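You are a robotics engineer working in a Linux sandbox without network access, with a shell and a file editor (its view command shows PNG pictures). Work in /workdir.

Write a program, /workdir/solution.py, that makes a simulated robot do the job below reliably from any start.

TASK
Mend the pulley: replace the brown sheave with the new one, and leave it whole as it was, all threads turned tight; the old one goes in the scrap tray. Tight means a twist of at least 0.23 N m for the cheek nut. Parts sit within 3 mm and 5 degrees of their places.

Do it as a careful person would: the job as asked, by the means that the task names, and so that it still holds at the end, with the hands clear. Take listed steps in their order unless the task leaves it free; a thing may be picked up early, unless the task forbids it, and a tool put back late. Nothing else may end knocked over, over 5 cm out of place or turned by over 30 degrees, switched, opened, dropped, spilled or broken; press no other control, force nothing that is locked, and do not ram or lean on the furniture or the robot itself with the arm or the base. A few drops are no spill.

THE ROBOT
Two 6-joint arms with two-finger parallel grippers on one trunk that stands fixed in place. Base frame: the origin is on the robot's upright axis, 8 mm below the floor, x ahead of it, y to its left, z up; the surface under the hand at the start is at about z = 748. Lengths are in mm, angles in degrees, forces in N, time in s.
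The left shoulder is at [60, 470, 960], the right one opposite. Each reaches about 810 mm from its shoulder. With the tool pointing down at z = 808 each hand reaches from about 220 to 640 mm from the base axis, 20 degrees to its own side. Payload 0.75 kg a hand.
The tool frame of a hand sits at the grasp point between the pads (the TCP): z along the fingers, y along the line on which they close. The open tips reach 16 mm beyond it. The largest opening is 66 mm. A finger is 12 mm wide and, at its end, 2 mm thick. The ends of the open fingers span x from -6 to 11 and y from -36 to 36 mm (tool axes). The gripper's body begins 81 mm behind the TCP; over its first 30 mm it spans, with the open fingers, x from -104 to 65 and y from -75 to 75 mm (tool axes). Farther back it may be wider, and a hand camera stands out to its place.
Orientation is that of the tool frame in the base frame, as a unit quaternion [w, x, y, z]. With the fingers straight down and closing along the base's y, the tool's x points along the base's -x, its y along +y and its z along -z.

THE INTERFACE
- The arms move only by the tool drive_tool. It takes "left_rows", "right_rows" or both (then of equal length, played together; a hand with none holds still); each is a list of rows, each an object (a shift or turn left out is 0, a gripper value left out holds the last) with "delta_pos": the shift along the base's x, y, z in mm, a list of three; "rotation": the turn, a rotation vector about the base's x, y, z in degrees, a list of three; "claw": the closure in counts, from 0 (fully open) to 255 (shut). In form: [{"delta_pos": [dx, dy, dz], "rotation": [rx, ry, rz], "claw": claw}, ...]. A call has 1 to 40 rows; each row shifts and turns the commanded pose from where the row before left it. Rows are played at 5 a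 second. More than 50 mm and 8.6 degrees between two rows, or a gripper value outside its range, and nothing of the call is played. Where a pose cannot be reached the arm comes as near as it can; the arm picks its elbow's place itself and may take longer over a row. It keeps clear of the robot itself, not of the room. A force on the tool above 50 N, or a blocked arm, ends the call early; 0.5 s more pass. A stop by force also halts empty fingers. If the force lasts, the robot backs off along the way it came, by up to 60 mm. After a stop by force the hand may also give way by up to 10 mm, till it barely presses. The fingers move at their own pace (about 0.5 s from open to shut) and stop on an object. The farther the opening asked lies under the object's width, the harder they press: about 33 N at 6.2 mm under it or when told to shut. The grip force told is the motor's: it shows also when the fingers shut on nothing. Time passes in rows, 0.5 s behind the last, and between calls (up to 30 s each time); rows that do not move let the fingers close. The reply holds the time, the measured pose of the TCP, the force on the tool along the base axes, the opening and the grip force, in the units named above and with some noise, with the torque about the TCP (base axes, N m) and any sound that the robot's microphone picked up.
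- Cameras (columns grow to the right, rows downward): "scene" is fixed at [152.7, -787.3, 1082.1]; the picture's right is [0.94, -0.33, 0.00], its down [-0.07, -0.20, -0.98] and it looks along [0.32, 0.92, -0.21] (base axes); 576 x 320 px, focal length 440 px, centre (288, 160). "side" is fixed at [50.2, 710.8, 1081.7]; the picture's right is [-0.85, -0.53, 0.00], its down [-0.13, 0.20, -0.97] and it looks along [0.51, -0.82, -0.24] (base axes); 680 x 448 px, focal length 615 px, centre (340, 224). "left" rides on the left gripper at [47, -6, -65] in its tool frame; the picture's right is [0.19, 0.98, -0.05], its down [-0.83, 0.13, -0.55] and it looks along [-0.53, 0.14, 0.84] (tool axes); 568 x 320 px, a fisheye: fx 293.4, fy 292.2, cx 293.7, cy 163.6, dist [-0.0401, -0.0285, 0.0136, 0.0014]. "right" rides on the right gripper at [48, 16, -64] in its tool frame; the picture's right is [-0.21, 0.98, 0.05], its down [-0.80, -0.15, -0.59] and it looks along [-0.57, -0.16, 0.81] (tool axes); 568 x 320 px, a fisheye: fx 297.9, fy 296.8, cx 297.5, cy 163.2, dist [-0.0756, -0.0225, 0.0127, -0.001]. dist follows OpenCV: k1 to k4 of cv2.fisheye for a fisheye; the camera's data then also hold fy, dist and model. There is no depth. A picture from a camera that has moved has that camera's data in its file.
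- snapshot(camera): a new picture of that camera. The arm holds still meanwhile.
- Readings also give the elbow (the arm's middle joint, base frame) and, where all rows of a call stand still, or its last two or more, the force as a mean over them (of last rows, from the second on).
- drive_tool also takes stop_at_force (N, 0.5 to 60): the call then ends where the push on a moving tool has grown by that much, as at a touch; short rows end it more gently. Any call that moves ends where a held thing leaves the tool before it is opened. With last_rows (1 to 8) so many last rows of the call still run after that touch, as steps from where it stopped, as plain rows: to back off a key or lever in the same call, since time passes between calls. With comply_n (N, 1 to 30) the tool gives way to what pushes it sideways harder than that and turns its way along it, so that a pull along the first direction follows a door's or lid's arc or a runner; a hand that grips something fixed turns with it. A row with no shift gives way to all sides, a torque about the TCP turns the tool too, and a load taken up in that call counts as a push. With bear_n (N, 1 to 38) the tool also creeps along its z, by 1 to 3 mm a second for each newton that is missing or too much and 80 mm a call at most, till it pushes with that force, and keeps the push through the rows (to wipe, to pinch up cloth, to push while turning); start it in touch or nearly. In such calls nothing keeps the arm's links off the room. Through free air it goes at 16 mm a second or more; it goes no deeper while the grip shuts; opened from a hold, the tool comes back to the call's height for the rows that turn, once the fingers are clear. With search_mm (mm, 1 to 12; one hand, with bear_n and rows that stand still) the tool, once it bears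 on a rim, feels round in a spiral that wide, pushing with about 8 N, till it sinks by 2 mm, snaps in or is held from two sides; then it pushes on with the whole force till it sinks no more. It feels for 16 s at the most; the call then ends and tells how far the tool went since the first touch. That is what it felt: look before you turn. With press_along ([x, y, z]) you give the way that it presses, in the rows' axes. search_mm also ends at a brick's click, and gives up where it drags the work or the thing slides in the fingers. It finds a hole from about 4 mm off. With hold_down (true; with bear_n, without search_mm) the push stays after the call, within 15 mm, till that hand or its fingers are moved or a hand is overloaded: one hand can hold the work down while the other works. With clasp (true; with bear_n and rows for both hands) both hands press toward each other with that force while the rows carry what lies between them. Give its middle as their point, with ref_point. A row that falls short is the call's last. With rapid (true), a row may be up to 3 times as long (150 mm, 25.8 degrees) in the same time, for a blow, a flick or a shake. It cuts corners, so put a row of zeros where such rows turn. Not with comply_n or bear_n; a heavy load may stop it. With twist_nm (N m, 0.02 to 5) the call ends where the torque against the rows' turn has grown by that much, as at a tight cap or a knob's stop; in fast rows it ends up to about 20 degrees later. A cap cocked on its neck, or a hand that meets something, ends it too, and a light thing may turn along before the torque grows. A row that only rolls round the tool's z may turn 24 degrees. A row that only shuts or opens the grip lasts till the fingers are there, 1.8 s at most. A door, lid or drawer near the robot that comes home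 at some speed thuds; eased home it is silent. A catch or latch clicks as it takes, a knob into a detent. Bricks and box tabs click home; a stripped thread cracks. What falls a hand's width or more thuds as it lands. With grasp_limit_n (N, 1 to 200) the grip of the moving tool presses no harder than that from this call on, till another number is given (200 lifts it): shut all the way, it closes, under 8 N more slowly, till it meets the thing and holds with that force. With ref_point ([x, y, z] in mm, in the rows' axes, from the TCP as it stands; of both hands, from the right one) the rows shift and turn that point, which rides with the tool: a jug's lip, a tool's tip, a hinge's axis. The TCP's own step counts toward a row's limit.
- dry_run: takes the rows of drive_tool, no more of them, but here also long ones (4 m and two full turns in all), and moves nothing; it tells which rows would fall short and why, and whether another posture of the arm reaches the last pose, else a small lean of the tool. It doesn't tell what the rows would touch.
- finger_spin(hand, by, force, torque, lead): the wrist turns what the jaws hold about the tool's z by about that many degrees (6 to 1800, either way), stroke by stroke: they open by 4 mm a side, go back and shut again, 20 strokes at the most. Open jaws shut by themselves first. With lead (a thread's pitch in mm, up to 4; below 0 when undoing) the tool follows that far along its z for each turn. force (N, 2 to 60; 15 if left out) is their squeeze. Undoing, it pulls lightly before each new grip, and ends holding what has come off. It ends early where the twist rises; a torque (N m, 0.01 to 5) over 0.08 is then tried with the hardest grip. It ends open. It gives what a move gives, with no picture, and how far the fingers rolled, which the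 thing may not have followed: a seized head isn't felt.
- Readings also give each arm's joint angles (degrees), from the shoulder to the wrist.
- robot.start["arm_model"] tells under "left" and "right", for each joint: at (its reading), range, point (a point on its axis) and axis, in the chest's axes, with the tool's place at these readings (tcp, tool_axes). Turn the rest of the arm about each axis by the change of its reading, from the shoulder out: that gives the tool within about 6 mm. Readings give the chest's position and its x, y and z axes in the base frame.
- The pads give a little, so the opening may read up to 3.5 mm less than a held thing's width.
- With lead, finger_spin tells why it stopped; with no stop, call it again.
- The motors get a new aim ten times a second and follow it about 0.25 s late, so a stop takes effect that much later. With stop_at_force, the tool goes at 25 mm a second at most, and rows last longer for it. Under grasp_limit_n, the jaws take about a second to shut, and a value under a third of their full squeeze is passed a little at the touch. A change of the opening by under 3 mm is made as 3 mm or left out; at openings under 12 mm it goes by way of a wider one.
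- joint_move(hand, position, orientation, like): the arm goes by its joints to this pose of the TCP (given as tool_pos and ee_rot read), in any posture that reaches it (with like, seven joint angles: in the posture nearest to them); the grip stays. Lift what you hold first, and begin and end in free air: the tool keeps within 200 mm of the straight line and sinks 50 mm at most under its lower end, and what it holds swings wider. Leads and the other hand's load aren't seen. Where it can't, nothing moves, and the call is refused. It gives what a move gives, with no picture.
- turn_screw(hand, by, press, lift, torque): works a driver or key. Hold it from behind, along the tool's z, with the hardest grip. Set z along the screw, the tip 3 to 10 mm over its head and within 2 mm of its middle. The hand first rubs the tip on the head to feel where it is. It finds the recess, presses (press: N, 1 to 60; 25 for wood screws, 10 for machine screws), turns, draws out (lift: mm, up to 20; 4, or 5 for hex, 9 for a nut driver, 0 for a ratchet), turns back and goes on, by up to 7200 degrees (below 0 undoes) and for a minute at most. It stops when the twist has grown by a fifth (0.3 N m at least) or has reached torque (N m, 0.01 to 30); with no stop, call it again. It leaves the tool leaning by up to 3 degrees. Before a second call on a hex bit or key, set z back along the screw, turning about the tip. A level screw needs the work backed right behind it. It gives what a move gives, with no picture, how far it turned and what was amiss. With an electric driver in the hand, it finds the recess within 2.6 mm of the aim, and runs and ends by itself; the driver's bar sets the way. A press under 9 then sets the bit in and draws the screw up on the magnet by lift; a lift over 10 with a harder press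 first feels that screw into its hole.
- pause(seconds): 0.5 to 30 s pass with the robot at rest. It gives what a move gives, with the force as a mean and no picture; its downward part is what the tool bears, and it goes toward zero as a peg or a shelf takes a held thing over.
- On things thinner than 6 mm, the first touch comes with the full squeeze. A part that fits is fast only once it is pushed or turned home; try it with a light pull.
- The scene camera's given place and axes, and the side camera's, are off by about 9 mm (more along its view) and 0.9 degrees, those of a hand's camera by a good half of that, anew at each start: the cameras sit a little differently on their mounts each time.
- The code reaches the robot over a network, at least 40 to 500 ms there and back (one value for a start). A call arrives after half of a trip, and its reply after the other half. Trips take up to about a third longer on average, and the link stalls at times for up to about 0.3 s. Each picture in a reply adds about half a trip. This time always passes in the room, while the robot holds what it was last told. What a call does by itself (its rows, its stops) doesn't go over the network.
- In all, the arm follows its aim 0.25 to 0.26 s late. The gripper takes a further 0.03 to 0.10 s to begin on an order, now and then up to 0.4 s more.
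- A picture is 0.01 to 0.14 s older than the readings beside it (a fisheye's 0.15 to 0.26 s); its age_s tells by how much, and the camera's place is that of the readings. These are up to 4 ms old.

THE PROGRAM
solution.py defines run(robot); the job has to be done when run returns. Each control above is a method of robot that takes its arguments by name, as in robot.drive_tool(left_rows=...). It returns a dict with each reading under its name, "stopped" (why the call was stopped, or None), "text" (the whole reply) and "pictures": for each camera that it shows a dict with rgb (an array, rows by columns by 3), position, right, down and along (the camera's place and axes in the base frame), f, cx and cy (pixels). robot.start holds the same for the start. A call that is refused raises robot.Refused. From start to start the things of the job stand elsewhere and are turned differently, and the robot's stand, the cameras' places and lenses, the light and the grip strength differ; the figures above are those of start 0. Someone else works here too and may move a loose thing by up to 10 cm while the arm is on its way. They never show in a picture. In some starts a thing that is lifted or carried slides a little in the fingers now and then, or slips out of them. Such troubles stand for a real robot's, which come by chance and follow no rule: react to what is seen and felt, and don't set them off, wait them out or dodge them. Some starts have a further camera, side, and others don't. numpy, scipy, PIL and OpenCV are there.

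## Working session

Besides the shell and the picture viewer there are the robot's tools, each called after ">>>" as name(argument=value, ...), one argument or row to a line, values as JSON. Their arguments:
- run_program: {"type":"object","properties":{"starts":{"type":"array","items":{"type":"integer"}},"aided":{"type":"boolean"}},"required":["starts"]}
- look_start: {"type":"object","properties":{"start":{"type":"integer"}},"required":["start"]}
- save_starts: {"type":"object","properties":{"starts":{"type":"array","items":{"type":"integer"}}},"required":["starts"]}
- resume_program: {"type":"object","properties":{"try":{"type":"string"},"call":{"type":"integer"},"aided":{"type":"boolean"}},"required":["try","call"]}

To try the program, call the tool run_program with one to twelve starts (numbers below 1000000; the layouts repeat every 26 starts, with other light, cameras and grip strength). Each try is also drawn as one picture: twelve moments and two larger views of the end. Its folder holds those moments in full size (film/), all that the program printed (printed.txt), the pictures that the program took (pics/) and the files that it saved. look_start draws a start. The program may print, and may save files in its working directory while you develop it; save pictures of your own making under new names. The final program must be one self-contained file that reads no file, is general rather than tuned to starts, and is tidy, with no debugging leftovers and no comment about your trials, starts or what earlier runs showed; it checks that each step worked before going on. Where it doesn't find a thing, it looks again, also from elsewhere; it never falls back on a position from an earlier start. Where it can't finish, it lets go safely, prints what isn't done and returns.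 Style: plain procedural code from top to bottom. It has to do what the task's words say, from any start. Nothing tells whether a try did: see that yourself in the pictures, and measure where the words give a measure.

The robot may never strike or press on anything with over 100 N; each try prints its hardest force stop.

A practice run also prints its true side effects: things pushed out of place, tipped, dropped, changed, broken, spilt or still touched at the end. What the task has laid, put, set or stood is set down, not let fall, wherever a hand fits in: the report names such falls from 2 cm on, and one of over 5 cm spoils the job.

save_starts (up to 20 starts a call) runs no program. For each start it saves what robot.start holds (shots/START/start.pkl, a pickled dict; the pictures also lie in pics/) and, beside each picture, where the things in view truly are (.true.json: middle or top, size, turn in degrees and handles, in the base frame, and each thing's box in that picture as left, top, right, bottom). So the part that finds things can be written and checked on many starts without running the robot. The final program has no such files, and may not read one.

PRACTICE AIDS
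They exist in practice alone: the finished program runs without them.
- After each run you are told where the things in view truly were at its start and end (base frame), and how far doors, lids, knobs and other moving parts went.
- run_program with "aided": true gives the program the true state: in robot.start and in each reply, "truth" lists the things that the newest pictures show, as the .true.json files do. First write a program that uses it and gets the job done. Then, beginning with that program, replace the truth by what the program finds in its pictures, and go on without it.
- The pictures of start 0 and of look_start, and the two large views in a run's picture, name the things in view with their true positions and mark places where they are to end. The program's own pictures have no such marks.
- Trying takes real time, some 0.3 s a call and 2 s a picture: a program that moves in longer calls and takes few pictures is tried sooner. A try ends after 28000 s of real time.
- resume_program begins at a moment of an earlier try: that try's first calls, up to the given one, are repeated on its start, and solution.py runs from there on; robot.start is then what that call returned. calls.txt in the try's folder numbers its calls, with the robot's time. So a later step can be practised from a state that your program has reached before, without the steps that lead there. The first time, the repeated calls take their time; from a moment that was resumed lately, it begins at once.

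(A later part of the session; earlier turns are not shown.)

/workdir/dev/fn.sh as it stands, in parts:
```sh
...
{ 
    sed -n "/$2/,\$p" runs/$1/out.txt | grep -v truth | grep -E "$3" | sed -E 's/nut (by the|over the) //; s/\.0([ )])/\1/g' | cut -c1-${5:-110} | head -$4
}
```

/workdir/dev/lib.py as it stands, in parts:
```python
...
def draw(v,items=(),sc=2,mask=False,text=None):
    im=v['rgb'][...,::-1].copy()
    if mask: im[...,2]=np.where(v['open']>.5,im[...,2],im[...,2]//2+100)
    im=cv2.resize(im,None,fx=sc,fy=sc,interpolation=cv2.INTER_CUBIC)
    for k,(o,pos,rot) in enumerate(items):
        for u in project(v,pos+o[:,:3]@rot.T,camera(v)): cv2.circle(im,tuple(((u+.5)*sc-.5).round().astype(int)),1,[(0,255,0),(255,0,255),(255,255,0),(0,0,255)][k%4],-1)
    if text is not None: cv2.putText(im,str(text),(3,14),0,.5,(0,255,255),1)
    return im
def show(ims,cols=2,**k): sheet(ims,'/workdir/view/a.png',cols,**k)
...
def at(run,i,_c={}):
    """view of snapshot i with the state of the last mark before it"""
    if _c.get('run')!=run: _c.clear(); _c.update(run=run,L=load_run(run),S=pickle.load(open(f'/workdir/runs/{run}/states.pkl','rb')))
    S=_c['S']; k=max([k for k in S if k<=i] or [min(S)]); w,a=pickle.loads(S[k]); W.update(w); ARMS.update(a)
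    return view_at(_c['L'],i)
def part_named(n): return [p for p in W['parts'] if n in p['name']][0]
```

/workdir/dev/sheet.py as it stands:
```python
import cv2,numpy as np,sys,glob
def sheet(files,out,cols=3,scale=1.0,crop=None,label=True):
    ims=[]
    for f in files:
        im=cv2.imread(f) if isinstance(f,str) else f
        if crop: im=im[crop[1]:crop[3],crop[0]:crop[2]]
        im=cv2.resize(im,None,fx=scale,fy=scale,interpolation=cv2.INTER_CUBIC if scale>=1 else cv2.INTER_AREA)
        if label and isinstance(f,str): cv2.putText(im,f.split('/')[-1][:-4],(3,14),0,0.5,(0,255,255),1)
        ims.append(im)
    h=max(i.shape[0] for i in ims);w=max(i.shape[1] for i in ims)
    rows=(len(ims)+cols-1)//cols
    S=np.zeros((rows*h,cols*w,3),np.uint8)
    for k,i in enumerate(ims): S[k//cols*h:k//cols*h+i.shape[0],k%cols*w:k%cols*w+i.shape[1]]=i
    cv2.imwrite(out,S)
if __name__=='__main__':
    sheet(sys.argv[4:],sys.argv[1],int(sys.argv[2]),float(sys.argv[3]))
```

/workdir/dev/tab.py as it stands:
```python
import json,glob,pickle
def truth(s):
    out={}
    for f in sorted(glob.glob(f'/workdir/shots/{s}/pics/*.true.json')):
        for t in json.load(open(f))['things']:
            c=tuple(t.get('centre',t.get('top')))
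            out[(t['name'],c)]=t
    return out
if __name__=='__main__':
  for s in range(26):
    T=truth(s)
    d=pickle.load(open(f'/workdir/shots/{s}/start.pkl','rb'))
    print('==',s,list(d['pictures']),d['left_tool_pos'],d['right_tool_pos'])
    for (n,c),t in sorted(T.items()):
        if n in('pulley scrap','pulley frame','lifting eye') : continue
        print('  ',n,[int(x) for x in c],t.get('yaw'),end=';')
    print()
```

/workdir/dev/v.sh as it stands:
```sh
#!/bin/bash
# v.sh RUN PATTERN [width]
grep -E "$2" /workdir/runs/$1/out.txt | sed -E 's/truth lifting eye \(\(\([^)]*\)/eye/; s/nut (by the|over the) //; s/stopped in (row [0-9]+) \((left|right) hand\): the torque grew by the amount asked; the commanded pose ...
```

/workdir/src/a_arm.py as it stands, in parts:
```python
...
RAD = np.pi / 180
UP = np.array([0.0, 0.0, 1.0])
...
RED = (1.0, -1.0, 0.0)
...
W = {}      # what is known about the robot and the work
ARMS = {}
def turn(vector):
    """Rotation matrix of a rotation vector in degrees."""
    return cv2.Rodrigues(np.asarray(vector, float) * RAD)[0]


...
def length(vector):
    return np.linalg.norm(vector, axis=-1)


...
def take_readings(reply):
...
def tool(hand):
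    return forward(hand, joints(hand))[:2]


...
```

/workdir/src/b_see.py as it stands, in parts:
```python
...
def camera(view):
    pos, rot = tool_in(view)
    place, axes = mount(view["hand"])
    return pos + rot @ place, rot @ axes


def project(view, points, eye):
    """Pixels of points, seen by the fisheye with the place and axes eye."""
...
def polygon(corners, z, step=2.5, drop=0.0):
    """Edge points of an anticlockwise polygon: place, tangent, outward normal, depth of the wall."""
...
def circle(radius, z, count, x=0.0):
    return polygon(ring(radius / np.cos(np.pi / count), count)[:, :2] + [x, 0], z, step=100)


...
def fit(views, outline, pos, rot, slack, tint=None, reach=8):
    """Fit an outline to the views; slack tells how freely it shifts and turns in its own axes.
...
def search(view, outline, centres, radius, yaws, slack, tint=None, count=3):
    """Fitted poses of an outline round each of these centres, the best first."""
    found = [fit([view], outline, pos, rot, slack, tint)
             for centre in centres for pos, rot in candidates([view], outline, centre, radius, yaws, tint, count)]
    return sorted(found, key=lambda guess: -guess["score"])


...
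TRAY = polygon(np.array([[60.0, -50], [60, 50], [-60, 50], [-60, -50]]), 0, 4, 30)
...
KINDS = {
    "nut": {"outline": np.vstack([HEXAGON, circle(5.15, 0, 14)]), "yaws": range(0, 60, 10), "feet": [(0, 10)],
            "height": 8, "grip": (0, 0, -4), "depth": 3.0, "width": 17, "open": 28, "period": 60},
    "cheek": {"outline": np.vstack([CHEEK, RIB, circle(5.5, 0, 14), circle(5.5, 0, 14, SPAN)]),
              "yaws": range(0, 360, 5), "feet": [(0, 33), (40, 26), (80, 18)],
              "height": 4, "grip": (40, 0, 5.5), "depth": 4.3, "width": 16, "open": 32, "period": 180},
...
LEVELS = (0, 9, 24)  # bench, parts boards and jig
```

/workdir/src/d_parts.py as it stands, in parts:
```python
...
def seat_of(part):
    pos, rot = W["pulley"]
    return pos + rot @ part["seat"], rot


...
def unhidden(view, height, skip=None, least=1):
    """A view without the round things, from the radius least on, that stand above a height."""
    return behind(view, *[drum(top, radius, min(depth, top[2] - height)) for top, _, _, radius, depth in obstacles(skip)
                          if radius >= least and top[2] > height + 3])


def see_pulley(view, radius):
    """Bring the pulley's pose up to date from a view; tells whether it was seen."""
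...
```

View /workdir/view/a.png

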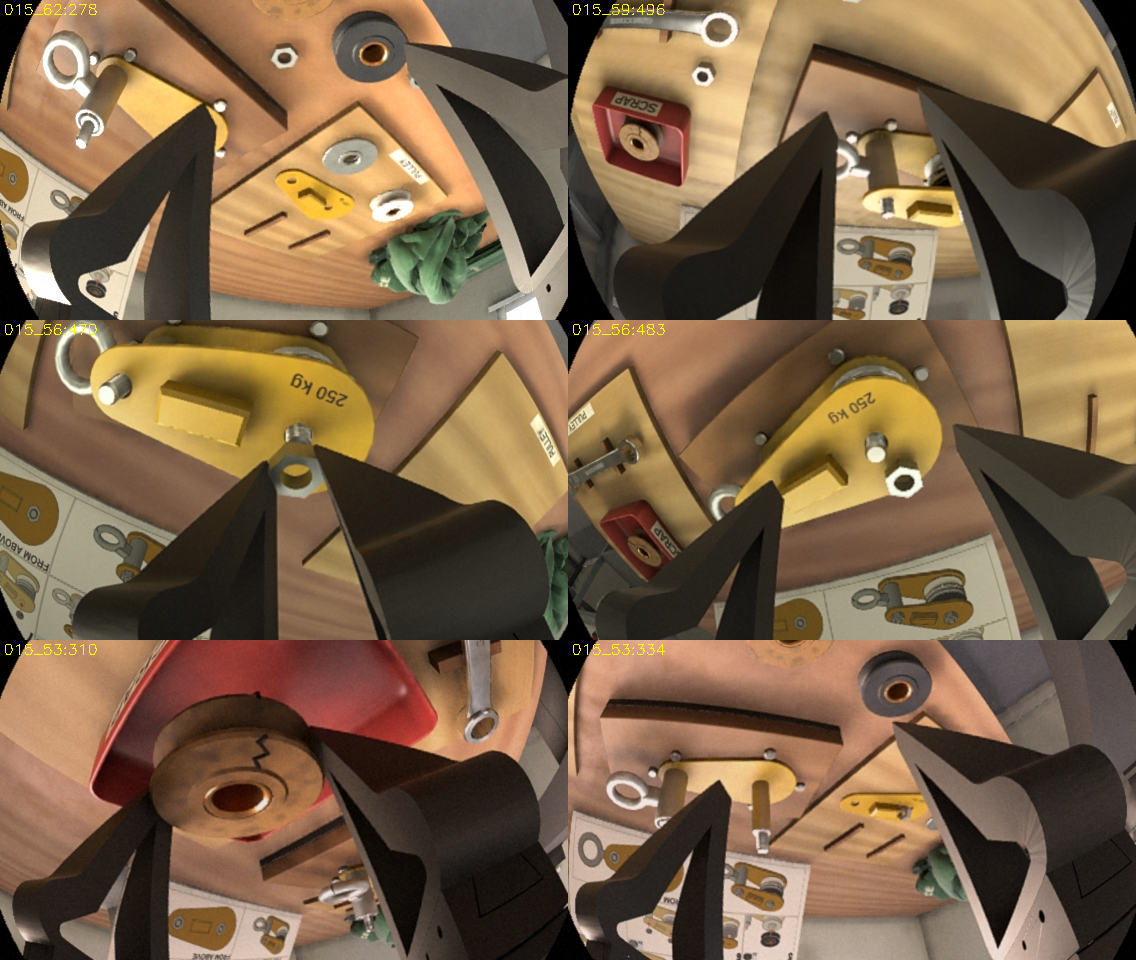

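```bash
cd /workdir && cat > dev/st.py <<'E'
import re,sys,glob,collections,numpy as np
np.set_printoptions(suppress=True,linewidth=200,precision=2)
R=sorted(sum((glob.glob(f'/workdir/runs/{p}_*/out.txt') for p in sys.argv[1].split(',')),[]))
D=collections.defaultdict(list)
num=lambda s:[float(x) for x in re.findall(r'-?\d+\.?\d*',s)]
for f in R:
    for l in open(f):
        l=re.sub(r'nut (by the eye|over the sheaves)','nut',l.split('] ',1)[-1]).strip()
        if m:=re.match(r'seated ([a-z ]+) (.*)',l): D['seated '+m[1]].append([num(m[2])[k] for k in (0,4)])
        elif m:=re.match(r'part ([a-z ]+) (left|right) (.*)',l): D['part '+m[1]].append((num(m[3])+[0])[1:2])
        elif m:=re.match(r'hold ([a-z ]+) (.*)',l): D['hold '+m[1]].append([num(m[2])[k] for k in (0,2,4,6)])
        elif m:=re.match(r'take ([a-z ]+) (left|right) (.*)',l): D['take '+m[1]].append(num(m[3])[2:4])
        elif m:=re.match(r'put ([a-z ]+ (pulley|tray)) (.*)',l): D['put '+m[1]].append(num(m[3])[:1])
        elif m:=re.match(r'pulley (left|right) (.*)',l): D['pulley'].append(num(m[2])[:1])
        elif m:=re.match(r'wiggle (.*)',l): D['wiggle'].append(num(m[1])[:1])
        elif m:=re.match(r'tight (.*)',l): n=num(m[1]); D['tight'].append([n[1],max(n[2:-2])])
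        elif m:=re.match(r'brown (.*)',l): D['brown%d'%(len(D['brown0'])>len(D['brown1']))].append(num(m[1]))
for k in sorted(D):
    a=np.array(D[k]); print(k,len(a),*[np.percentile(c,[0,10,50,100]) for c in a.T])
E
python3 dev/st.py 015; grep -h '!!' runs/015_*/out.txt | cut -c1-140 | head; grep -H ' tray (' runs/015_*/out.txt | sed -E 's/runs.015_start//; s/.out.txt:\[[0-9]*\] tray//' | awk '!s[$1]++' | tr '\n' '|'
```

```text
brown0 12 [-0.02 -0.    0.06  0.14]
brown1 12 [0.32 0.48 0.54 0.71]
hold divider 20 [0.72 0.74 0.84 0.91] [-1.13 -0.9   0.31  2.77] [-2.43 -1.11 -0.56  2.3 ] [-1.44 -1.24 -0.22  5.47]
hold lower sheave 40 [0.51 0.67 0.78 0.92] [-2.79 -1.39  0.14  3.08] [-9.17 -1.3  -0.31  1.43] [-9.13 -1.55 -0.77  5.04]
hold new sheave 13 [0.78 0.81 0.83 0.92] [-2.44 -0.72 -0.11  0.73] [-0.84 -0.6  -0.13  1.82] [-2.21 -2.08 -1.53 -0.14]
hold nut 39 [0.64 0.83 0.91 0.92] [-1.78 -0.92 -0.21  2.67] [-1.05 -0.67 -0.05  1.81] [-4.21 -2.73 -1.69  0.69]
hold upper cheek 21 [0.64 0.71 0.77 0.86] [-1.38 -0.96 -0.02  1.24] [-6.34 -0.8  -0.22  0.55] [-5.05 -0.84  0.05  2.1 ]
hold upper sheave 22 [0.62 0.67 0.75 0.88] [-2.07 -1.6   0.22  3.47] [-5.91 -1.87 -0.15  1.23] [-3.1  -2.4  -0.55  1.72]
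part divider 43 [0.   0.82 0.9  0.96]
part lower sheave 102 [0.   0.   0.72 0.89]
part new sheave 38 [0.   0.   0.88 0.96]
part nut 208 [0.   0.   0.72 0.94]
part upper cheek 37 [0.65 0.78 0.86 0.95]
part upper sheave 38 [0.   0.67 0.78 0.94]
pulley 470 [0.11 0.74 0.87 0.97]
put divider pulley 10 [-1.32 -1.14 -0.06  1.09]
put lower sheave tray 22 [-1.26 -0.75 11.54 18.76]
put new sheave pulley 10 [0.16 0.23 0.58 1.17]
put nut pulley 17 [-1.95 -0.26  0.58  1.68]
put upper cheek pulley 10 [-1.45 -1.02 -0.42  1.65]
put upper sheave pulley 10 [-0.74 -0.4   0.04  0.94]
seated divider 22 [0.64 0.68 0.82 0.94] [-9.8  -9.02 -5.25 -0.3 ]
seated lower sheave 52 [0.19 0.25 0.32 0.78] [-10.5   -9.22  -1.05   8.3 ]
seated new sheave 13 [0.24 0.25 0.81 0.89] [-10.    -8.58   0.5    2.  ]
seated upper cheek 16 [0.37 0.38 0.76 0.87] [-16.1  -14.1   -0.55   9.4 ]
seated upper sheave 28 [0.26 0.58 0.73 0.8 ] [-21.8  -14.59  -0.45  10.6 ]
take divider 23 [-1.4  -1.08  0.2   0.8 ] [54.3  54.42 54.6  55.  ]
take lower sheave 28 [-1.5  -1.06 -0.4   0.7 ] [54.2 54.2 54.5 55.1]
take new sheave 13 [-1.1 -0.6  0.2  0.7] [54.2  54.22 54.6  55.2 ]
take nut 39 [-1.5 -0.9 -0.1  1.3] [16.1 16.3 16.4 16.6]
take upper cheek 23 [-1.3  -0.98  0.2   1.6 ] [15.4 15.4 15.5 15.8]
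take upper sheave 22 [-1.3  -0.78 -0.2   1.1 ] [54.2  54.2  54.35 54.9 ]
tight 16 [0.01 0.02 0.04 0.06] [0.43 0.43 0.47 0.6 ]
wiggle 26 [1.  1.  1.  3.5]
[282] !! drive_tool {'stopped': 'stopped in row 5 (right hand): the held thing left the tool; the commanded pose is now the measured one', '
[498] !! drive_tool {'stopped': 'stopped in row 11 (right hand): the held thing left the tool; the commanded pose is now the measured one'}
[682] !! drive_tool {'stopped': 'stopped in row 9 (right hand): the held thing left the tool; the commanded pose is now the measured one'}
[763] !! drive_tool {'stopped': 'stopped in row 11 (right hand): the held thing left the tool; the commanded pose is now the measured one'}
[238] !! drive_tool {'stopped': 'stopped in row 8 (left hand): the held thing left the tool; the commanded pose is now the measured one', 'h
[241] !! drive_tool {'stopped': 'stopped in row 6 (left hand): the held thing left the tool; the commanded pose is now the measured one'}
[382] !! drive_tool {'stopped': 'stopped in row 7 (right hand): the held thing left the tool; the commanded pose is now the measured one'}
[733] !! drive_tool {'stopped': 'stopped in row 6 (left hand): the held thing left the tool; the commanded pose is now the measured one'}
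52 (0.71 [ 549. -242. 785.] 91.43)|53 (0.83 [ 476. -275. 774.] 20.29)|54 (0.73 [ 435. -396. 778.] 36.26)|56 (0.92 [ 496. -374. 766.] 174.14)|58 (0.69 [ 525. -186. 788.] 69.1)|59 (0.65 [ 554. -366. 775.] 82.93)|62 (0.7 [ 480. -261. 789.] 85.14)|63 (0.8 [ 472. -196. 782.] 169.93)|66 (0.81 [ 521. -194. 774.] 142.94)|69 (0.67 [ 483. -344. 781.] 146.32)|72 (0.66 [ 453. -437. 775.] 35.14)|76 (0.71 [ 593. -207. 774.] 70.27)|
```

```bash
cd /workdir && for s in 52 58 76 72; do dev/v.sh 015_start$s 'tight|nip|\] eye 0|put .*pulley|wiggle' 80 | grep -v 'sheave pul\|divider pul' | head -14; done
```

```text
[546] put upper cheek pulley 0.69 1053.5
[571] put sheaves pulley 0.28 1094.4
[652] tight 75 0.02 [0.04 0.11 0.17 0.22 0.34 0.4 0.56] 16.3 16.3
[682] wiggle 1 [1.8 0.7 4.2]
[683] wiggle 1.8 [ 0.3 -1.6 1.1]
[686] put eye pulley 0.96 1339.5
[798] nip 60 0.03 [-0.05 0.04 0.03 0.09 0.01 0.06 0.01] 16.1 16.1
[811] tight 45 0.03 [0.05 0.06 0.19 0.21 0.33 0.4 0.48] 16.2 16.5
[816] eye 0.79 0.93 -3.0
[828] eye 0.8 0.92 -0.32
[500] wiggle 1 [-1.1 2.7 7.3]
[505] put upper cheek pulley 1.65 881.8
[530] wiggle 1 [-0.4 0.7 4.3]
[531] wiggle 1.8 [ 1.1 -0.5 4.8]
[532] wiggle 2.6 [ 1.5 -0.3 4.8]
[533] wiggle 3.5 [0.5 0.2 1.6]
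[536] put sheaves pulley 1.22 933.0
[600] nip 60 0.04 [-0. 0.01 0.02 -0.02 0.08 0.02 0.01] 16 16.0
[615] nip 60 0.04 [-0. -0.02 0.02 0.03 0.03 0.05 0.03] 16 16.0
[633] tight 75 0.04 [ 0.03 -0.02 0.1 0.24 0.27 0.4 0.48] 16 16.2
[813] put eye pulley 0.58 1426.3
[892] tight 70 0.02 [0.02 0.03 0.1 0.19 0.26 0.37 0.47] 16.4 16.2
[897] eye 0.81 0.9 5.72
[907] eye 0.8 0.93 -0.61
[535] put upper cheek pulley -0.39 912.4
[558] put sheaves pulley -0.1 946.1
[620] nip 60 0.04 [0.03 0.06 0.04 0.06 0.06 0.02 0.04] 16.1 16.1
[635] nip 60 0.04 [ 0.07 0.05 0.05 -0.01 0.07 0.06 -0. ] 16.1 16.1
[655] tight 75 0.04 [-0.05 0.03 0.09 0.17 0.26 0.39 0.43] 16.1 16.4
[679] put eye pulley 0.93 1149.1
[767] nip 60 0.01 [ 0.06 -0. -0.03 -0. 0.02 0.05 0.04] 16.1 16.1
[791] nip 100 0.01 [0.05 0.03 0.01 0.05 0.06 0.04 0.1 ] 16.1 16.1
[823] tight 55 0.01 [-0.06 0.03 0.07 0.15 0.28 0.36 0.45] 16.1 16.4
[828] eye 0.84 1 -58.41
[848] eye 0.76 1 -3.85
[861] eye 0.78 0.99 0.72
[503] put upper cheek pulley -0.29 780.2
[528] wiggle 1 [3.2 2.3 4.5]
[529] wiggle 1.8 [2.9 2.1 4.5]
[530] wiggle 2.6 [-0.3 0.2 1.5]
[533] put sheaves pulley 1.18 822.7
[597] tight 10 0.03 [0. 0.36 0.48] 16.1 16.3
[627] put eye pulley -0.19 986.6
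[695] nip 60 0.02 [0.02 0.03 0.06 0.08 0.05 0.06 0.01] 16.1 16.1
[711] nip 60 0.02 [ 0.08 0.04 -0. 0.09 0.03 0.07 0.05] 16.1 16.1
[734] tight 75 0.02 [-0.04 0.08 0.15 0.19 0.33 0.37 0.55] 16.3 16.3
[739] eye 0.8 0.88 -3.53
[749] eye 0.77 0.92 -0.85
```

```bash
cd /workdir && for f in $(grep -l 'left the tool' runs/015_*/out.txt); do echo $f; grep -v "truth\|\] pulley\|sink\|seated\|\] nut" $f | grep -B2 -A3 'left the tool' | sed -E 's/nut (by the|over the) //; s/\.0([ )])/\1/g; s/drive_tool .*(row [0-9]+).*measured one/\1/' | cut -c1-100; done | head -64
```

```text
runs/015_start54/out.txt
[268] ===== off divider 537.0
[280] take divider right [0.5 1.1 0.5] 54.6 lean 15 roll -10.9
[282] !! row 5', 'heard': 'thud'}
[293] hunt divider 0.63 [302.82 9.9 773.78]
[295] part divider left 8
[297] hunt divider 0.79 [400.17 3.84 755.71]
--
[493] part upper cheek right 8 (0.86 0.76 [-0.8 -0.2 -0.5] [-0.03 -0.03])
[497] take upper cheek right [-0.2 -0.2 0.4] 15.4 lean 0 roll -51.1
[498] !! row 11'}
[508] hunt upper cheek 0.9 [ 299.58 -170.38 746.7 ]
[510] part upper cheek right 8 (0.84 0.99 [ 0.6 -0.4 -2.2] [ 0.05 -0.03])
[512] part upper cheek right 8 (0.82 1 [ 0.2 0.9 -2.6] [ 0.02 -0.04])
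--
[679] stroke 1.89 16.4 [-0.6 0.3 -1.4] [ 0.6 0.7 -0.6]
[681] stroke 0.89 16.4 [-2.7 7.2 1. ] [ 0.3 -0.6 -1.3]
[682] !! row 9'}
[684] stroke -0.11 13.6 [6.8 4.6 6.3] [-1.7 0.7 -1.4]
[705] tight 10 0.02 [0. 0.38 0.48] 16.1 16.1
[706] ===== on nut 1219.6
--
[760] stroke 2.37 16.8 [-0.3 -0.6 -0.9] [ 0.1 -0.3 -1. ]
[762] stroke 1.37 17.1 [-0.7 -0.6 -0.8] [-0.2 -1. -0.8]
[763] !! row 11'}
[765] stroke 0.37 15 [ 3.2 -11.2 0.1] [-0.5 -0.1 -2.1]
[782] tight 10 0.06 [0. 0.43 0.42] 16.1 16.4
[783] ===== eye 1369.2
runs/015_start58/out.txt
[229] ===== off divider 498.8
[236] take divider left [ 0. -0. -1.2] 54.5 lean 0 roll 4.8
[238] !! row 8', 'heard': 'thud'}
[248] hunt divider 0.87 [443.85 368.81 765.38]
[250] part divider left 8 (0.9 1 [-0. 0.2 0.7] [-0.02 0. ])
[252] part divider left 8 (0.91 1 [ 0.4 2.1 -0.2] [-0.02 0. ])
runs/015_start66/out.txt
[229] ===== off cheek 538.2
[239] take upper cheek left [ 0.2 -0.1 -0.8] 15.4 lean 0 roll -46.0
[241] !! row 6'}
[251] hunt upper cheek 0.8 [449.12 219.91 742.97]
[253] part upper cheek left 8 (0.82 0.95 [-1.4 2.6 4.1] [ 0. -0.17])
[255] part upper cheek left 8 (0.83 0.94 [ 0.3 0.4 -1. ] [-0.03 -0.15])
runs/015_start72/out.txt
[373] part divider right 8 (0.87 1 [ 0.1 0.3 -0.5] [-0.01 -0. ])
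[381] take divider right [-0. -0.2 -1.4] 54.7 lean 12 roll -6.0
[382] !! row 7'}
[392] hunt divider 0.92 [542.69 -98.64 743.64]
[394] part divider right 8 (0.91 1 [-0.1 -0.3 0.1] [-0.02 -0.01])
[396] part divider right 8 (0.92 1 [ 0.5 0.8 -1.9] [-0.02 0.01])
runs/015_start76/out.txt
[730] stroke 1.21 16.4 [-1.3 -1.3 0.5] [-0.3 -0.4 0. ]
[732] stroke 0.71 16.4 [-1.5 -0.3 -0.2] [6.2 4.1 5.1]
[733] !! row 6'}
[735] stroke 0.21 14.6 [ 1.7 -5.9 5. ] [ 1.6 2.4 -0.9]
[767] nip 60 0.01 [ 0.06 -0. -0.03 -0. 0.02 0.05 0.04] 16.1 16.1
[791] nip 100 0.01 [0.05 0.03 0.01 0.05 0.06 0.04 0.1 ] 16.1 16.1
```

```bash
cd /workdir && python3 - <<'E'
import re,glob
num=lambda s:[float(x) for x in re.findall(r'-?\d+\.?\d*',s)]
for f in sorted(glob.glob('runs/015_*/out.txt')):
    o=[]
    for l in open(f):
        if m:=re.search(r'\] hold ([a-z ]+) (.*)',l):
            n=num(m[2]); k=m[1].split(); o.append(f"{'n' if k[0]=='nut' else k[0][0]+k[-1][0]}{n[4]:.0f}/{n[6]:.0f}")
        if 'left the tool' in l: o.append('LOST')
    print(f[14:16],' '.join(o[:19]))
E
grep -h -E '^ *(236|237|238)\b' runs/015_start58/calls.txt | cut -c1-200; python3 - <<'E'
import pickle
for run,ii in (('58',(236,237,238)),('54',(280,281,282,497,498)),('66',(239,240,241))):
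    L=pickle.load(open(f'/workdir/runs/015_start{run}/log.pkl','rb'))
    for i in ii:
        n,kw,r=L[i]; h='left' if 'left_rows' in kw else 'right'
        print(run,i,len(kw[h+'_rows']),r['clock'],r[h+'_tool_pos'],r[h+'_opening'],r[h+'_grasp_force'],r[h+'_wrist_force'])
E
```

```text
52 n-0/-2 n0/-2 uc0/-1 us0/-3 dd-0/-1 ls1/-1 ls1/-0 ns-0/-1 dd1/-0 us0/-1 uc-6/-5 n-0/-2 n0/-0
53 n1/-2 uc-0/-1 us1/-2 dd-1/-1 ls1/-0 ls-0/0 ls-6/-9 ls-1/5 ls1/-1 ls-1/2 ls1/-1 ls-1/1 ls1/-1 ls-0/-1 ls-1/-1 ls-1/-1 ls1/-1 ls-0/-1 ls1/-1
54 n-1/-3 uc0/2 us0/2 LOST ls-9/1 ns1/-2 ns2/-1 dd1/5 us1/-3 LOST uc0/2 n1/-0 LOST n1/-1 LOST
56 n1/-0 n-1/-3 uc0/2 us0/-0 dd0/1 ls0/3 ns-1/-2 dd2/1 us-2/-2 uc0/2 n-1/-0
58 n-1/-3 n-0/0 uc-0/-0 us1/-0 LOST ls1/-1 ls-1/0 ls1/-1 ls-1/-0 ns-1/-1 dd-1/-1 us-1/-2 uc1/-0 n0/-1 n-0/-2
59 n-0/-3 n-0/-3 uc0/1 us0/1 dd-1/1 ls0/0 ns-0/-2 ns-0/-2 dd-2/-1 us-1/-0 uc-0/1
62 n-1/-2 n0/-1 uc-1/-0 us-1/-1 dd-1/-1 ls-1/-1
63 n2/-3 n-1/-2 uc-0/-1 us-4/-0 dd-0/0 ls1/-1 ls-1/-0 ns0/-1 dd1/-0 us1/-1 uc-0/-1 n0/-1 n2/1
66 n-1/-2 n-0/-1 LOST us-6/-0 dd-1/-1 ls1/-1 ls-1/-2 ns0/-2 dd-1/-1 us1/-1 uc-1/-1 n-0/-1 n0/-2
69 n0/-2 n-0/-2 uc0/1 us-1/2 dd-1/1 ls-1/2 ns-0/-2 dd2/-0 us-1/-0 uc-1/0 n1/-3 n-0/-0
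72 n2/-2 n-0/-2 uc1/1 us-0/1 dd-0/1 ls1/1 ns-0/-1 ns-0/-2 LOST dd0/-1 us-1/-1 uc0/1 n1/-2 n0/-4
76 n-1/-2 n-0/-2 uc-0/-0 us1/-1 dd-1/-0 ls1/-0 ls-0/-0 ls-0/1 ls-0/-0 ns-1/-0 dd-1/-0 us-1/1 uc-0/0 n-1/-2 n-0/-1 LOST
236 510.3 s drive_tool
237 513.4 s drive_tool
238 516.1 s drive_tool
58 236 2 510.3 [469.2, 120.1, 816.1] 54.5 33.3 [-6.2, 4.4, 2.8]
58 237 12 513.4 [469.8, 119.1, 883.3] 54.5 32.7 [0.3, -0.9, -7.9]
58 238 13 516.1 [440.8, 355.5, 880.7] 0.0 24.0 [-2.4, 0.3, -0.8]
54 280 2 554.2 [440.8, -84.4, 807.6] 54.6 32.8 [16.3, 16.4, -0.5]
54 281 12 557.3 [440.8, -84.8, 871.5] 54.6 32.7 [-0.7, -0.4, -10.5]
54 282 11 559.5 [370.6, 53.8, 874.8] 0.0 26.2 [2.4, 4.3, -0.3]
54 497 2 846.6 [303.4, -206.5, 760.1] 15.4 32.8 [3.8, 2.4, 6.7]
54 498 20 849.8 [303.3, -205.4, 819.4] 0.0 25.6 [-1.5, -1.8, -0.9]
66 239 2 555.9 [443.0, 66.8, 836.3] 15.4 32.1 [16.5, -16.4, -0.2]
66 240 7 558.1 [441.8, 67.4, 864.8] 15.4 31.7 [1.0, -0.4, -11.2]
66 241 15 560.8 [427.3, 220.6, 873.7] 0.0 25.3 [6.6, -4.4, 1.7]
```

```bash
cd /workdir
cat > dev/g1.py <<'E'
exec(open('/workdir/dev/lib.py').read())
import re
print(sorted({tuple(t['size']) for s in range(26) for (n,c),t in truth0(s).items() if n=='scrap tray'})[::3])
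print({n:{tuple(t['size']) for s in range(26) for (m,c),t in truth0(s).items() if n==m} for n in ('brown sheave','upper cheek','divider disc')})
ims=[]
for s in (53,76,56,52):
    run=f'015_start{s}'
    i=int(re.search(r'\[(\d+)\] tray \(',open(f'runs/{run}/out.txt').read())[1])
    v=at(run,i); t=[t for t in v['truth'] if t['name']=='scrap tray'][0]
    print(s,t['size'],t['centre'],t['foot_top_z'],W['table'])
    p=np.r_[t['centre'][:2],W['table']+39]; im=draw(v,[(TRAY,p,turn([0,0,t['yaw']])),(TRAY,p-30*UP,turn([0,0,t['yaw']]))],3)
    c=project(v,p[None],camera(v))[0]; ims.append(cv2.getRectSubPix(im,(480,420),tuple(map(float,c*3))))
show(ims,2)
E
python3 dev/g1.py
```

```text
[(120.0, 100.0, 30.0)]
{'brown sheave': {(56.0, 56.0, 20.0)}, 'upper cheek': {(131.0, 66.0, 15.0)}, 'divider disc': {(56.0, 56.0, 8.0)}}
53 [120.0, 100.0, 30.0] [462.0, -272.0, 771.0] [756.0, 786.0] 748.1325589166944
76 [120.0, 100.0, 30.0] [578.0, -199.0, 772.0] [757.0, 787.0] 750.2184476657219
56 [120.0, 100.0, 30.0] [493.0, -365.0, 756.0] [741.0, 771.0] 734.5815710166387
52 [120.0, 100.0, 30.0] [552.0, -237.0, 772.0] [757.0, 787.0] 748.5335824681201
```

View /workdir/view/a.png

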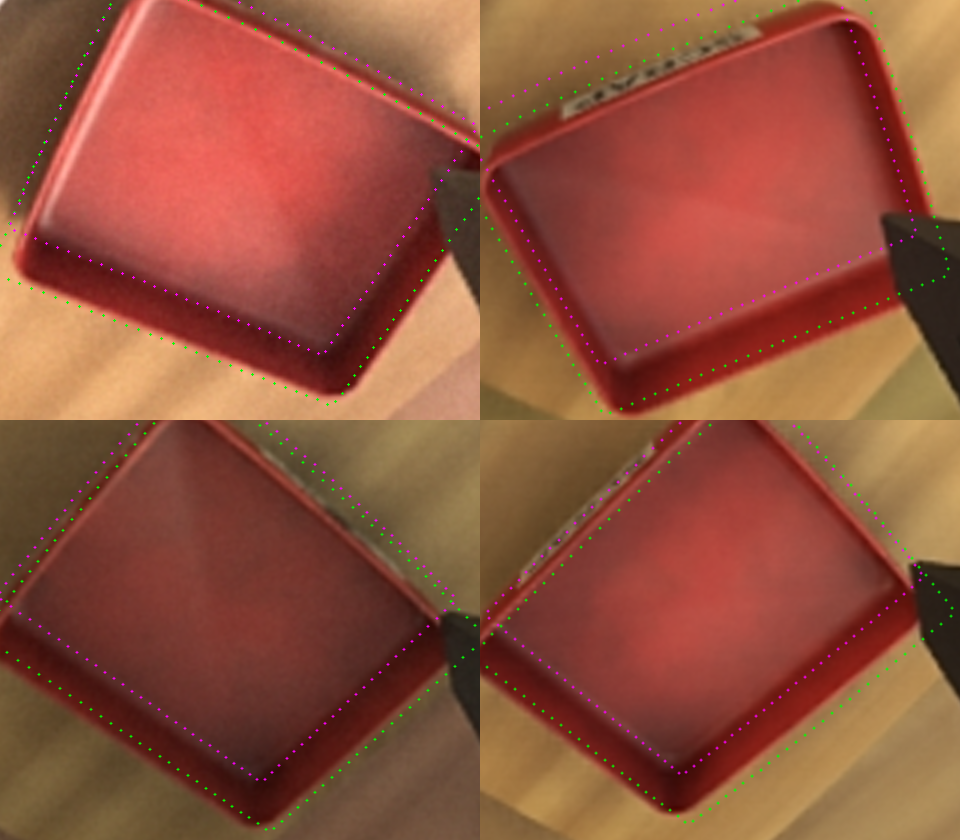

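```bash
cd /workdir && cat > dev/g2.py <<'E'
exec(open('/workdir/dev/lib.py').read())
import re
acc={}
for s in (52,53,54,56,58,59,62,63,66,69,72,76):
    run=f'015_start{s}'; txt=open(f'runs/{run}/out.txt').read()
    k0=int(re.search(r'\[(\d+)\] =====',txt)[1])
    idx=[int(x) for x in re.findall(r'\[(\d+)\] tray \(',txt)][:2]
    for kind,i in [('own',i) for i in idx]+[('survey',k0),('survey',k0-2)]:
        v=at(run,i); t=[t for t in v['truth'] if t['name']=='scrap tray']
        if not t: continue
        t=t[0]
        for drop in (0.1,8,16,30):
            o=polygon(np.array([[59.0, -49], [59, 49], [-59, 49], [-59, -49]]), 0, 4, drop)
            g=search(v,o,[np.r_[t['centre'][:2],W['table']+38]],100,range(0,180,6),[20,20,.3,.01,.01,10],RED,4)[0]
            acc.setdefault((kind,drop),[]).append((g['score'],length(g['pos'][:2]-t['centre'][:2])))
for k in sorted(acc): a=np.array(acc[k]); print(k,len(a),*[np.percentile(c,[0,10,50,90,100]) for c in a.T])
E
python3 dev/g2.py
```

```text
Traceback (most recent call last):
  File "/workdir/dev/g2.py", line 14, in <module>
    g=search(v,o,[np.r_[t['centre'][:2],W['table']+38]],100,range(0,180,6),[20,20,.3,.01,.01,10],RED,4)[0]
      ~~~~~~~~~~~~~~~~~~~~~~~~~~~~~~~~~~~~~~~~~~~~~~~~~~~~~~~~~~~~~~~~~~~~~~~~~~~~~~~~~~~~~~~~~~~~~~~~~^^^
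IndexError: list index out of range
```

```bash
cd /workdir && sed -i "s/RED,4)\[0\]/RED,4)\n            if not g: continue\n            g=g[0]/" dev/g2.py && python3 dev/g2.py
```

```text
('own', 0.1) 24 [0.39 0.46 0.52 0.78 0.88] [1.59 2.22 3.86 6.98 7.51]
('own', 8) 24 [0.51 0.53 0.65 0.8  0.91] [1.58 2.36 4.   7.23 7.5 ]
('own', 16) 24 [0.5  0.53 0.68 0.79 0.91] [1.58 2.6  3.98 7.17 7.8 ]
('own', 30) 24 [0.42 0.46 0.6  0.8  0.9 ] [ 1.56  2.46  4.62  7.72 11.29]
('survey', 0.1) 22 [0.37 0.42 0.48 0.64 0.71] [ 0.17  2.71  6.7  17.76 72.84]
('survey', 8) 22 [0.41 0.51 0.61 0.69 0.78] [0.21 2.18 5.91 7.29 7.52]
('survey', 16) 22 [0.44 0.49 0.63 0.78 0.83] [0.55 2.24 5.17 7.35 9.05]
('survey', 30) 22 [0.47 0.51 0.58 0.74 0.94] [0.77 2.09 5.37 7.36 7.87]
```

```bash
cd /workdir && cat > dev/g3.py <<'E'
exec(open('/workdir/dev/lib.py').read())
import re
acc={}
NAME={'lower sheave':'brown sheave','upper sheave':'black sheave','divider':'divider disc','new sheave':'new sheave','upper cheek':'upper cheek'}
for s in (52,53,54,56,58,59,62,63,66,69,72,76):
    run=f'015_start{s}'; txt=open(f'runs/{run}/out.txt').read()
    for i,name in re.findall(r'\[(\d+)\] seated ([a-z ]+) ',txt)[:14]:
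        v=at(run,int(i)); part=part_named(name); t=[t for t in v['truth'] if t['name']==NAME[name]]
        pos,rot=seat_of(part)
        there=bool(t) and length(t[0]['centre']-pos)<(40 if 'cheek' in name else 16)
        ck=[t for t in v['truth'] if t['name']=='upper cheek']
        for p in W['parts']:
            if p['seat'][2]>part['seat'][2] and p['where']=='pulley': p['where']='lost'
        part['where']='pulley'
        see_pulley(v,10); pos,rot=seat_of(part); c=unhidden(v,pos[2],part)
        outs=[part['outline']]+([np.vstack([part['outline'],circle(8.4,z,16)]) for z in (-0.5,-2)] if 'sheave' in name else [])
        gs=[fit([c],o,pos,rot,[1,1,.7,.3,.3,1],None,3) for o in outs]
        acc.setdefault((name,there),[]).append([g['match'] for g in gs]+[gs[0]['pos'][2]-pos[2]])
for k in sorted(acc): a=np.array(acc[k]); print(k,len(a),*[np.percentile(c,[0,50,100]) for c in a.T])
E
python3 dev/g3.py
```

```text
('divider', np.False_) 12 [0.3  0.5  0.69] [-2.69 -0.65  0.26]
('divider', np.True_) 10 [0.89 0.93 0.94] [-1.24 -0.64 -0.25]
('lower sheave', np.False_) 21 [0.19 0.26 0.36] [0.19 0.26 0.35] [0.19 0.26 0.33] [-0.78  0.02  0.68]
('lower sheave', np.True_) 13 [0.53 0.63 0.74] [0.53 0.63 0.74] [0.53 0.63 0.74] [-0.93 -0.6   0.12]
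('new sheave', np.False_) 3 [0.2  0.22 0.31] [0.2  0.22 0.31] [0.2  0.22 0.31] [-0.13 -0.03  0.11]
('new sheave', np.True_) 10 [0.72 0.81 0.88] [0.72 0.81 0.88] [0.72 0.81 0.88] [-0.39  0.55  1.47]
('upper cheek', np.False_) 6 [0.3  0.35 0.43] [-0.77 -0.14  0.76]
('upper cheek', np.True_) 10 [0.74 0.81 0.87] [-0.88 -0.21  0.  ]
('upper sheave', np.False_) 6 [0.19 0.24 0.38] [0.24 0.27 0.41] [0.24 0.28 0.39] [-0.2   0.02  0.25]
('upper sheave', np.True_) 22 [0.66 0.73 0.77] [0.58 0.67 0.75] [0.61 0.68 0.74] [-1.65 -0.29  0.57]
```

```bash
cd /workdir && cat > dev/g4.py <<'E'
exec(open('/workdir/dev/lib.py').read())
import re
acc={}; ims=[]
NAME={'lower sheave':'brown sheave','upper sheave':'black sheave','new sheave':'new sheave'}
base=KINDS['sheave']['outline']
outs=[base,np.vstack([base,circle(8.4,0,20)]),np.vstack([base,circle(8.4,-2,20)]),np.vstack([base,circle(9,-1,20)])]
for s in (52,53,54,56,58,59,62,63,66,69,72,76):
    run=f'015_start{s}'; txt=open(f'runs/{run}/out.txt').read()
    for i,name,r in re.findall(r'\[(\d+)\] part ([a-z]+ sheave) [a-z]+ (8) ',txt)[:8]:
        v=at(run,int(i)); t=[t for t in v['truth'] if t['name']==NAME[name]]
        if not t or t[0]['tilt']>1: continue
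        p=np.array(t[0]['centre'])+10*UP; p[2]=min(W['table']+20+np.array(LEVELS),key=lambda z:abs(z-p[2]))
        row=[]
        for o in outs:
            gs=search(v,o,[p],8,[0],[10,10,.3,.01,.01,10])
            if not gs: break
            g=gs[0]; f=fit([v],o,g['pos'],g['rot'],[10,10,4,3,3,10])
            row+=[g['match'],f['match']-g['match'],length(f['rot'][:2,2])/RAD]
        else:
            acc.setdefault(name,[]).append(row)
            if name=='lower sheave' and len(acc[name])%4==1 or len(acc[name])==1:
                im=draw(v,[(outs[2],g['pos'],g['rot'])],2); c=project(v,p[None],camera(v))[0]; ims.append(cv2.getRectSubPix(im,(320,300),tuple(map(float,c*2))))
for k in sorted(acc):
    a=np.array(acc[k]); print(k,len(a))
    for j in range(4): print('   ',*[np.percentile(c,[0,50,100]) for c in a.T[3*j:3*j+3]])
show(ims[:6],3)
E
python3 dev/g4.py
```

```text
lower sheave 23
    [0.62 0.7  0.78] [-0.13  0.03  0.16] [0.58 1.64 2.93]
    [0.51 0.62 0.77] [-0.06  0.04  0.13] [1.11 2.42 3.7 ]
    [0.25 0.66 0.8 ] [-0.08  0.02  0.36] [0.98 1.65 3.71]
    [0.54 0.66 0.81] [-0.06  0.01  0.08] [0.38 1.58 2.85]
new sheave 16
    [0.57 0.8  0.94] [-0.11  0.01  0.2 ] [0.42 0.98 1.92]
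    [0.53 0.69 0.78] [-0.02  0.05  0.22] [0.56 1.27 2.49]
    [0.55 0.75 0.94] [-0.02  0.03  0.25] [0.42 0.91 1.75]
    [0.6  0.72 0.8 ] [-0.05  0.03  0.14] [0.2  0.83 1.6 ]
upper sheave 14
    [0.57 0.72 0.8 ] [-0.13 -0.03  0.16] [0.11 2.03 3.78]
    [0.48 0.61 0.85] [-0.09  0.02  0.24] [0.3  1.17 3.46]
    [0.53 0.74 0.84] [-0.03  0.01  0.17] [0.21 0.9  3.24]
    [0.51 0.65 0.79] [-0.08  0.02  0.12] [0.69 1.46 3.35]
```

View /workdir/view/a.png

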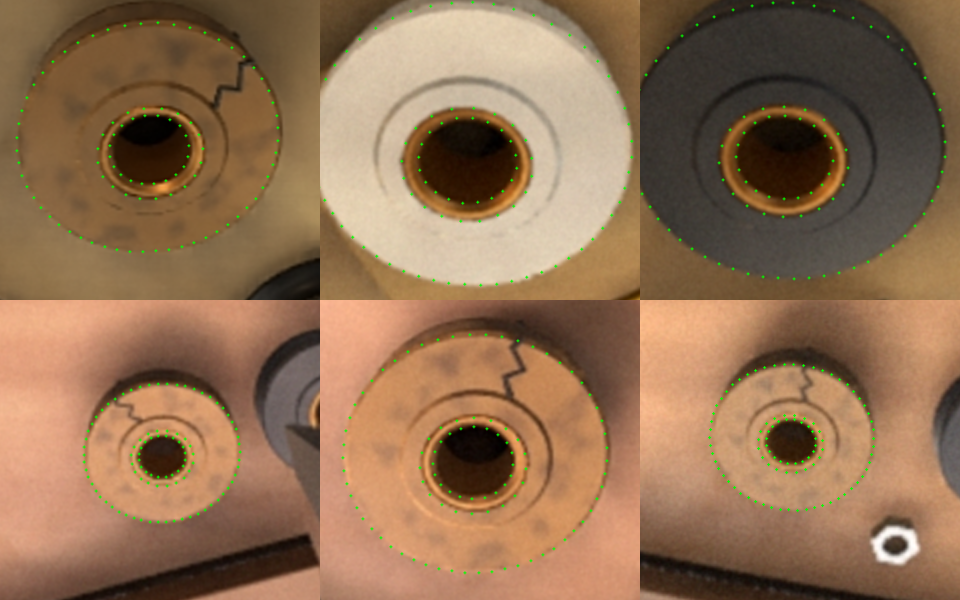

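```bash
cd /workdir && cat > dev/g5.py <<'E'
exec(open('/workdir/dev/lib.py').read())
run='015_start56'; v=at(run,470); L=at.__defaults__[0]['L']
nut=part_named('over'); pos=seat_of(nut)[0]+9*UP
for i in range(471,481):
    take_readings(L[i][2]); print(i,len(L[i][1]['right_rows']),(tool('right')[0]-pos).round(1),ARMS['right']['opening'],ARMS['right']['force'])
for i in (470,481):
    print([(t['name'][:9],t['centre'],t['tilt']) for t in L[i][2]['truth'] if t['name'] in('cheek nut','black sheave')])
E
python3 dev/g5.py; for s in 52 54 56 58 63 66 69 72 76; do echo $s $(grep -E 'put .*pulley' runs/015_start$s/out.txt | awk '{print $(NF-1)}'); done
```

```text
471 3 [ 1.6  0.9 19.7] 16.2 [-9.2 -9.6  3.3]
472 2 [ 0.3  0.9 17.3] 16.2 [-18.1 -19.8  -0.3]
473 2 [ 0.9  1.7 18.1] 16.2 [ 2.6  4.3 -1.4]
474 1 [ 0.3  1.3 15.8] 16.2 [8.1 8.2 7.1]
475 1 [ 1.3  2.4 15.2] 16.5 [3.7 5.9 9. ]
476 1 [ 1.3  2.5 15.2] 16.2 [ 4.1  4.4 10.6]
477 1 [ 1.3  2.4 12.7] 16.5 [ 5.1  5.9 11.8]
478 1 [ 0.8  2.4 12.6] 16.5 [-11.2 -10.8   7.5]
479 3 [ 1.4  1.7 12.6] 28.4 [ 3.07  2.11 -1.07]
480 10 [-21.  -36.2  82.3] 66.0 [16.1 17.6  0. ]
[('black she', [428.0, -40.0, 799.0], 0), ('cheek nut', [430.0, -41.0, 838.0], 0), ('cheek nut', [308.0, -36.0, 736.0], 0)]
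[('black she', [428.0, -40.0, 799.0], 0), ('cheek nut', [450.0, -32.0, 818.0], 180), ('cheek nut', [308.0, -36.0, 736.0], 0)]
52 1.17 0.55 0.66 0.69 0.28 0.96
54 0.86 1.09 0.94 -0.77 1.53 1.28
56 0.24 0.02 0.1 -1.45 1.68
58 0.82 0.04 -0.74 1.65 1.22 0.58
63 0.69 -0.14 0.32 -0.04 0.01 1.58
66 0.31 -1.12 0.3 -0.97 -0.23 -1.95
69 0.48 -0.74 -0.02 -0.44 -0.31 0.58
72 0.16 0.16 -0.36 -0.29 1.18 -0.19
76 0.44 -0.97 -0.3 -0.39 -0.1 0.93
```

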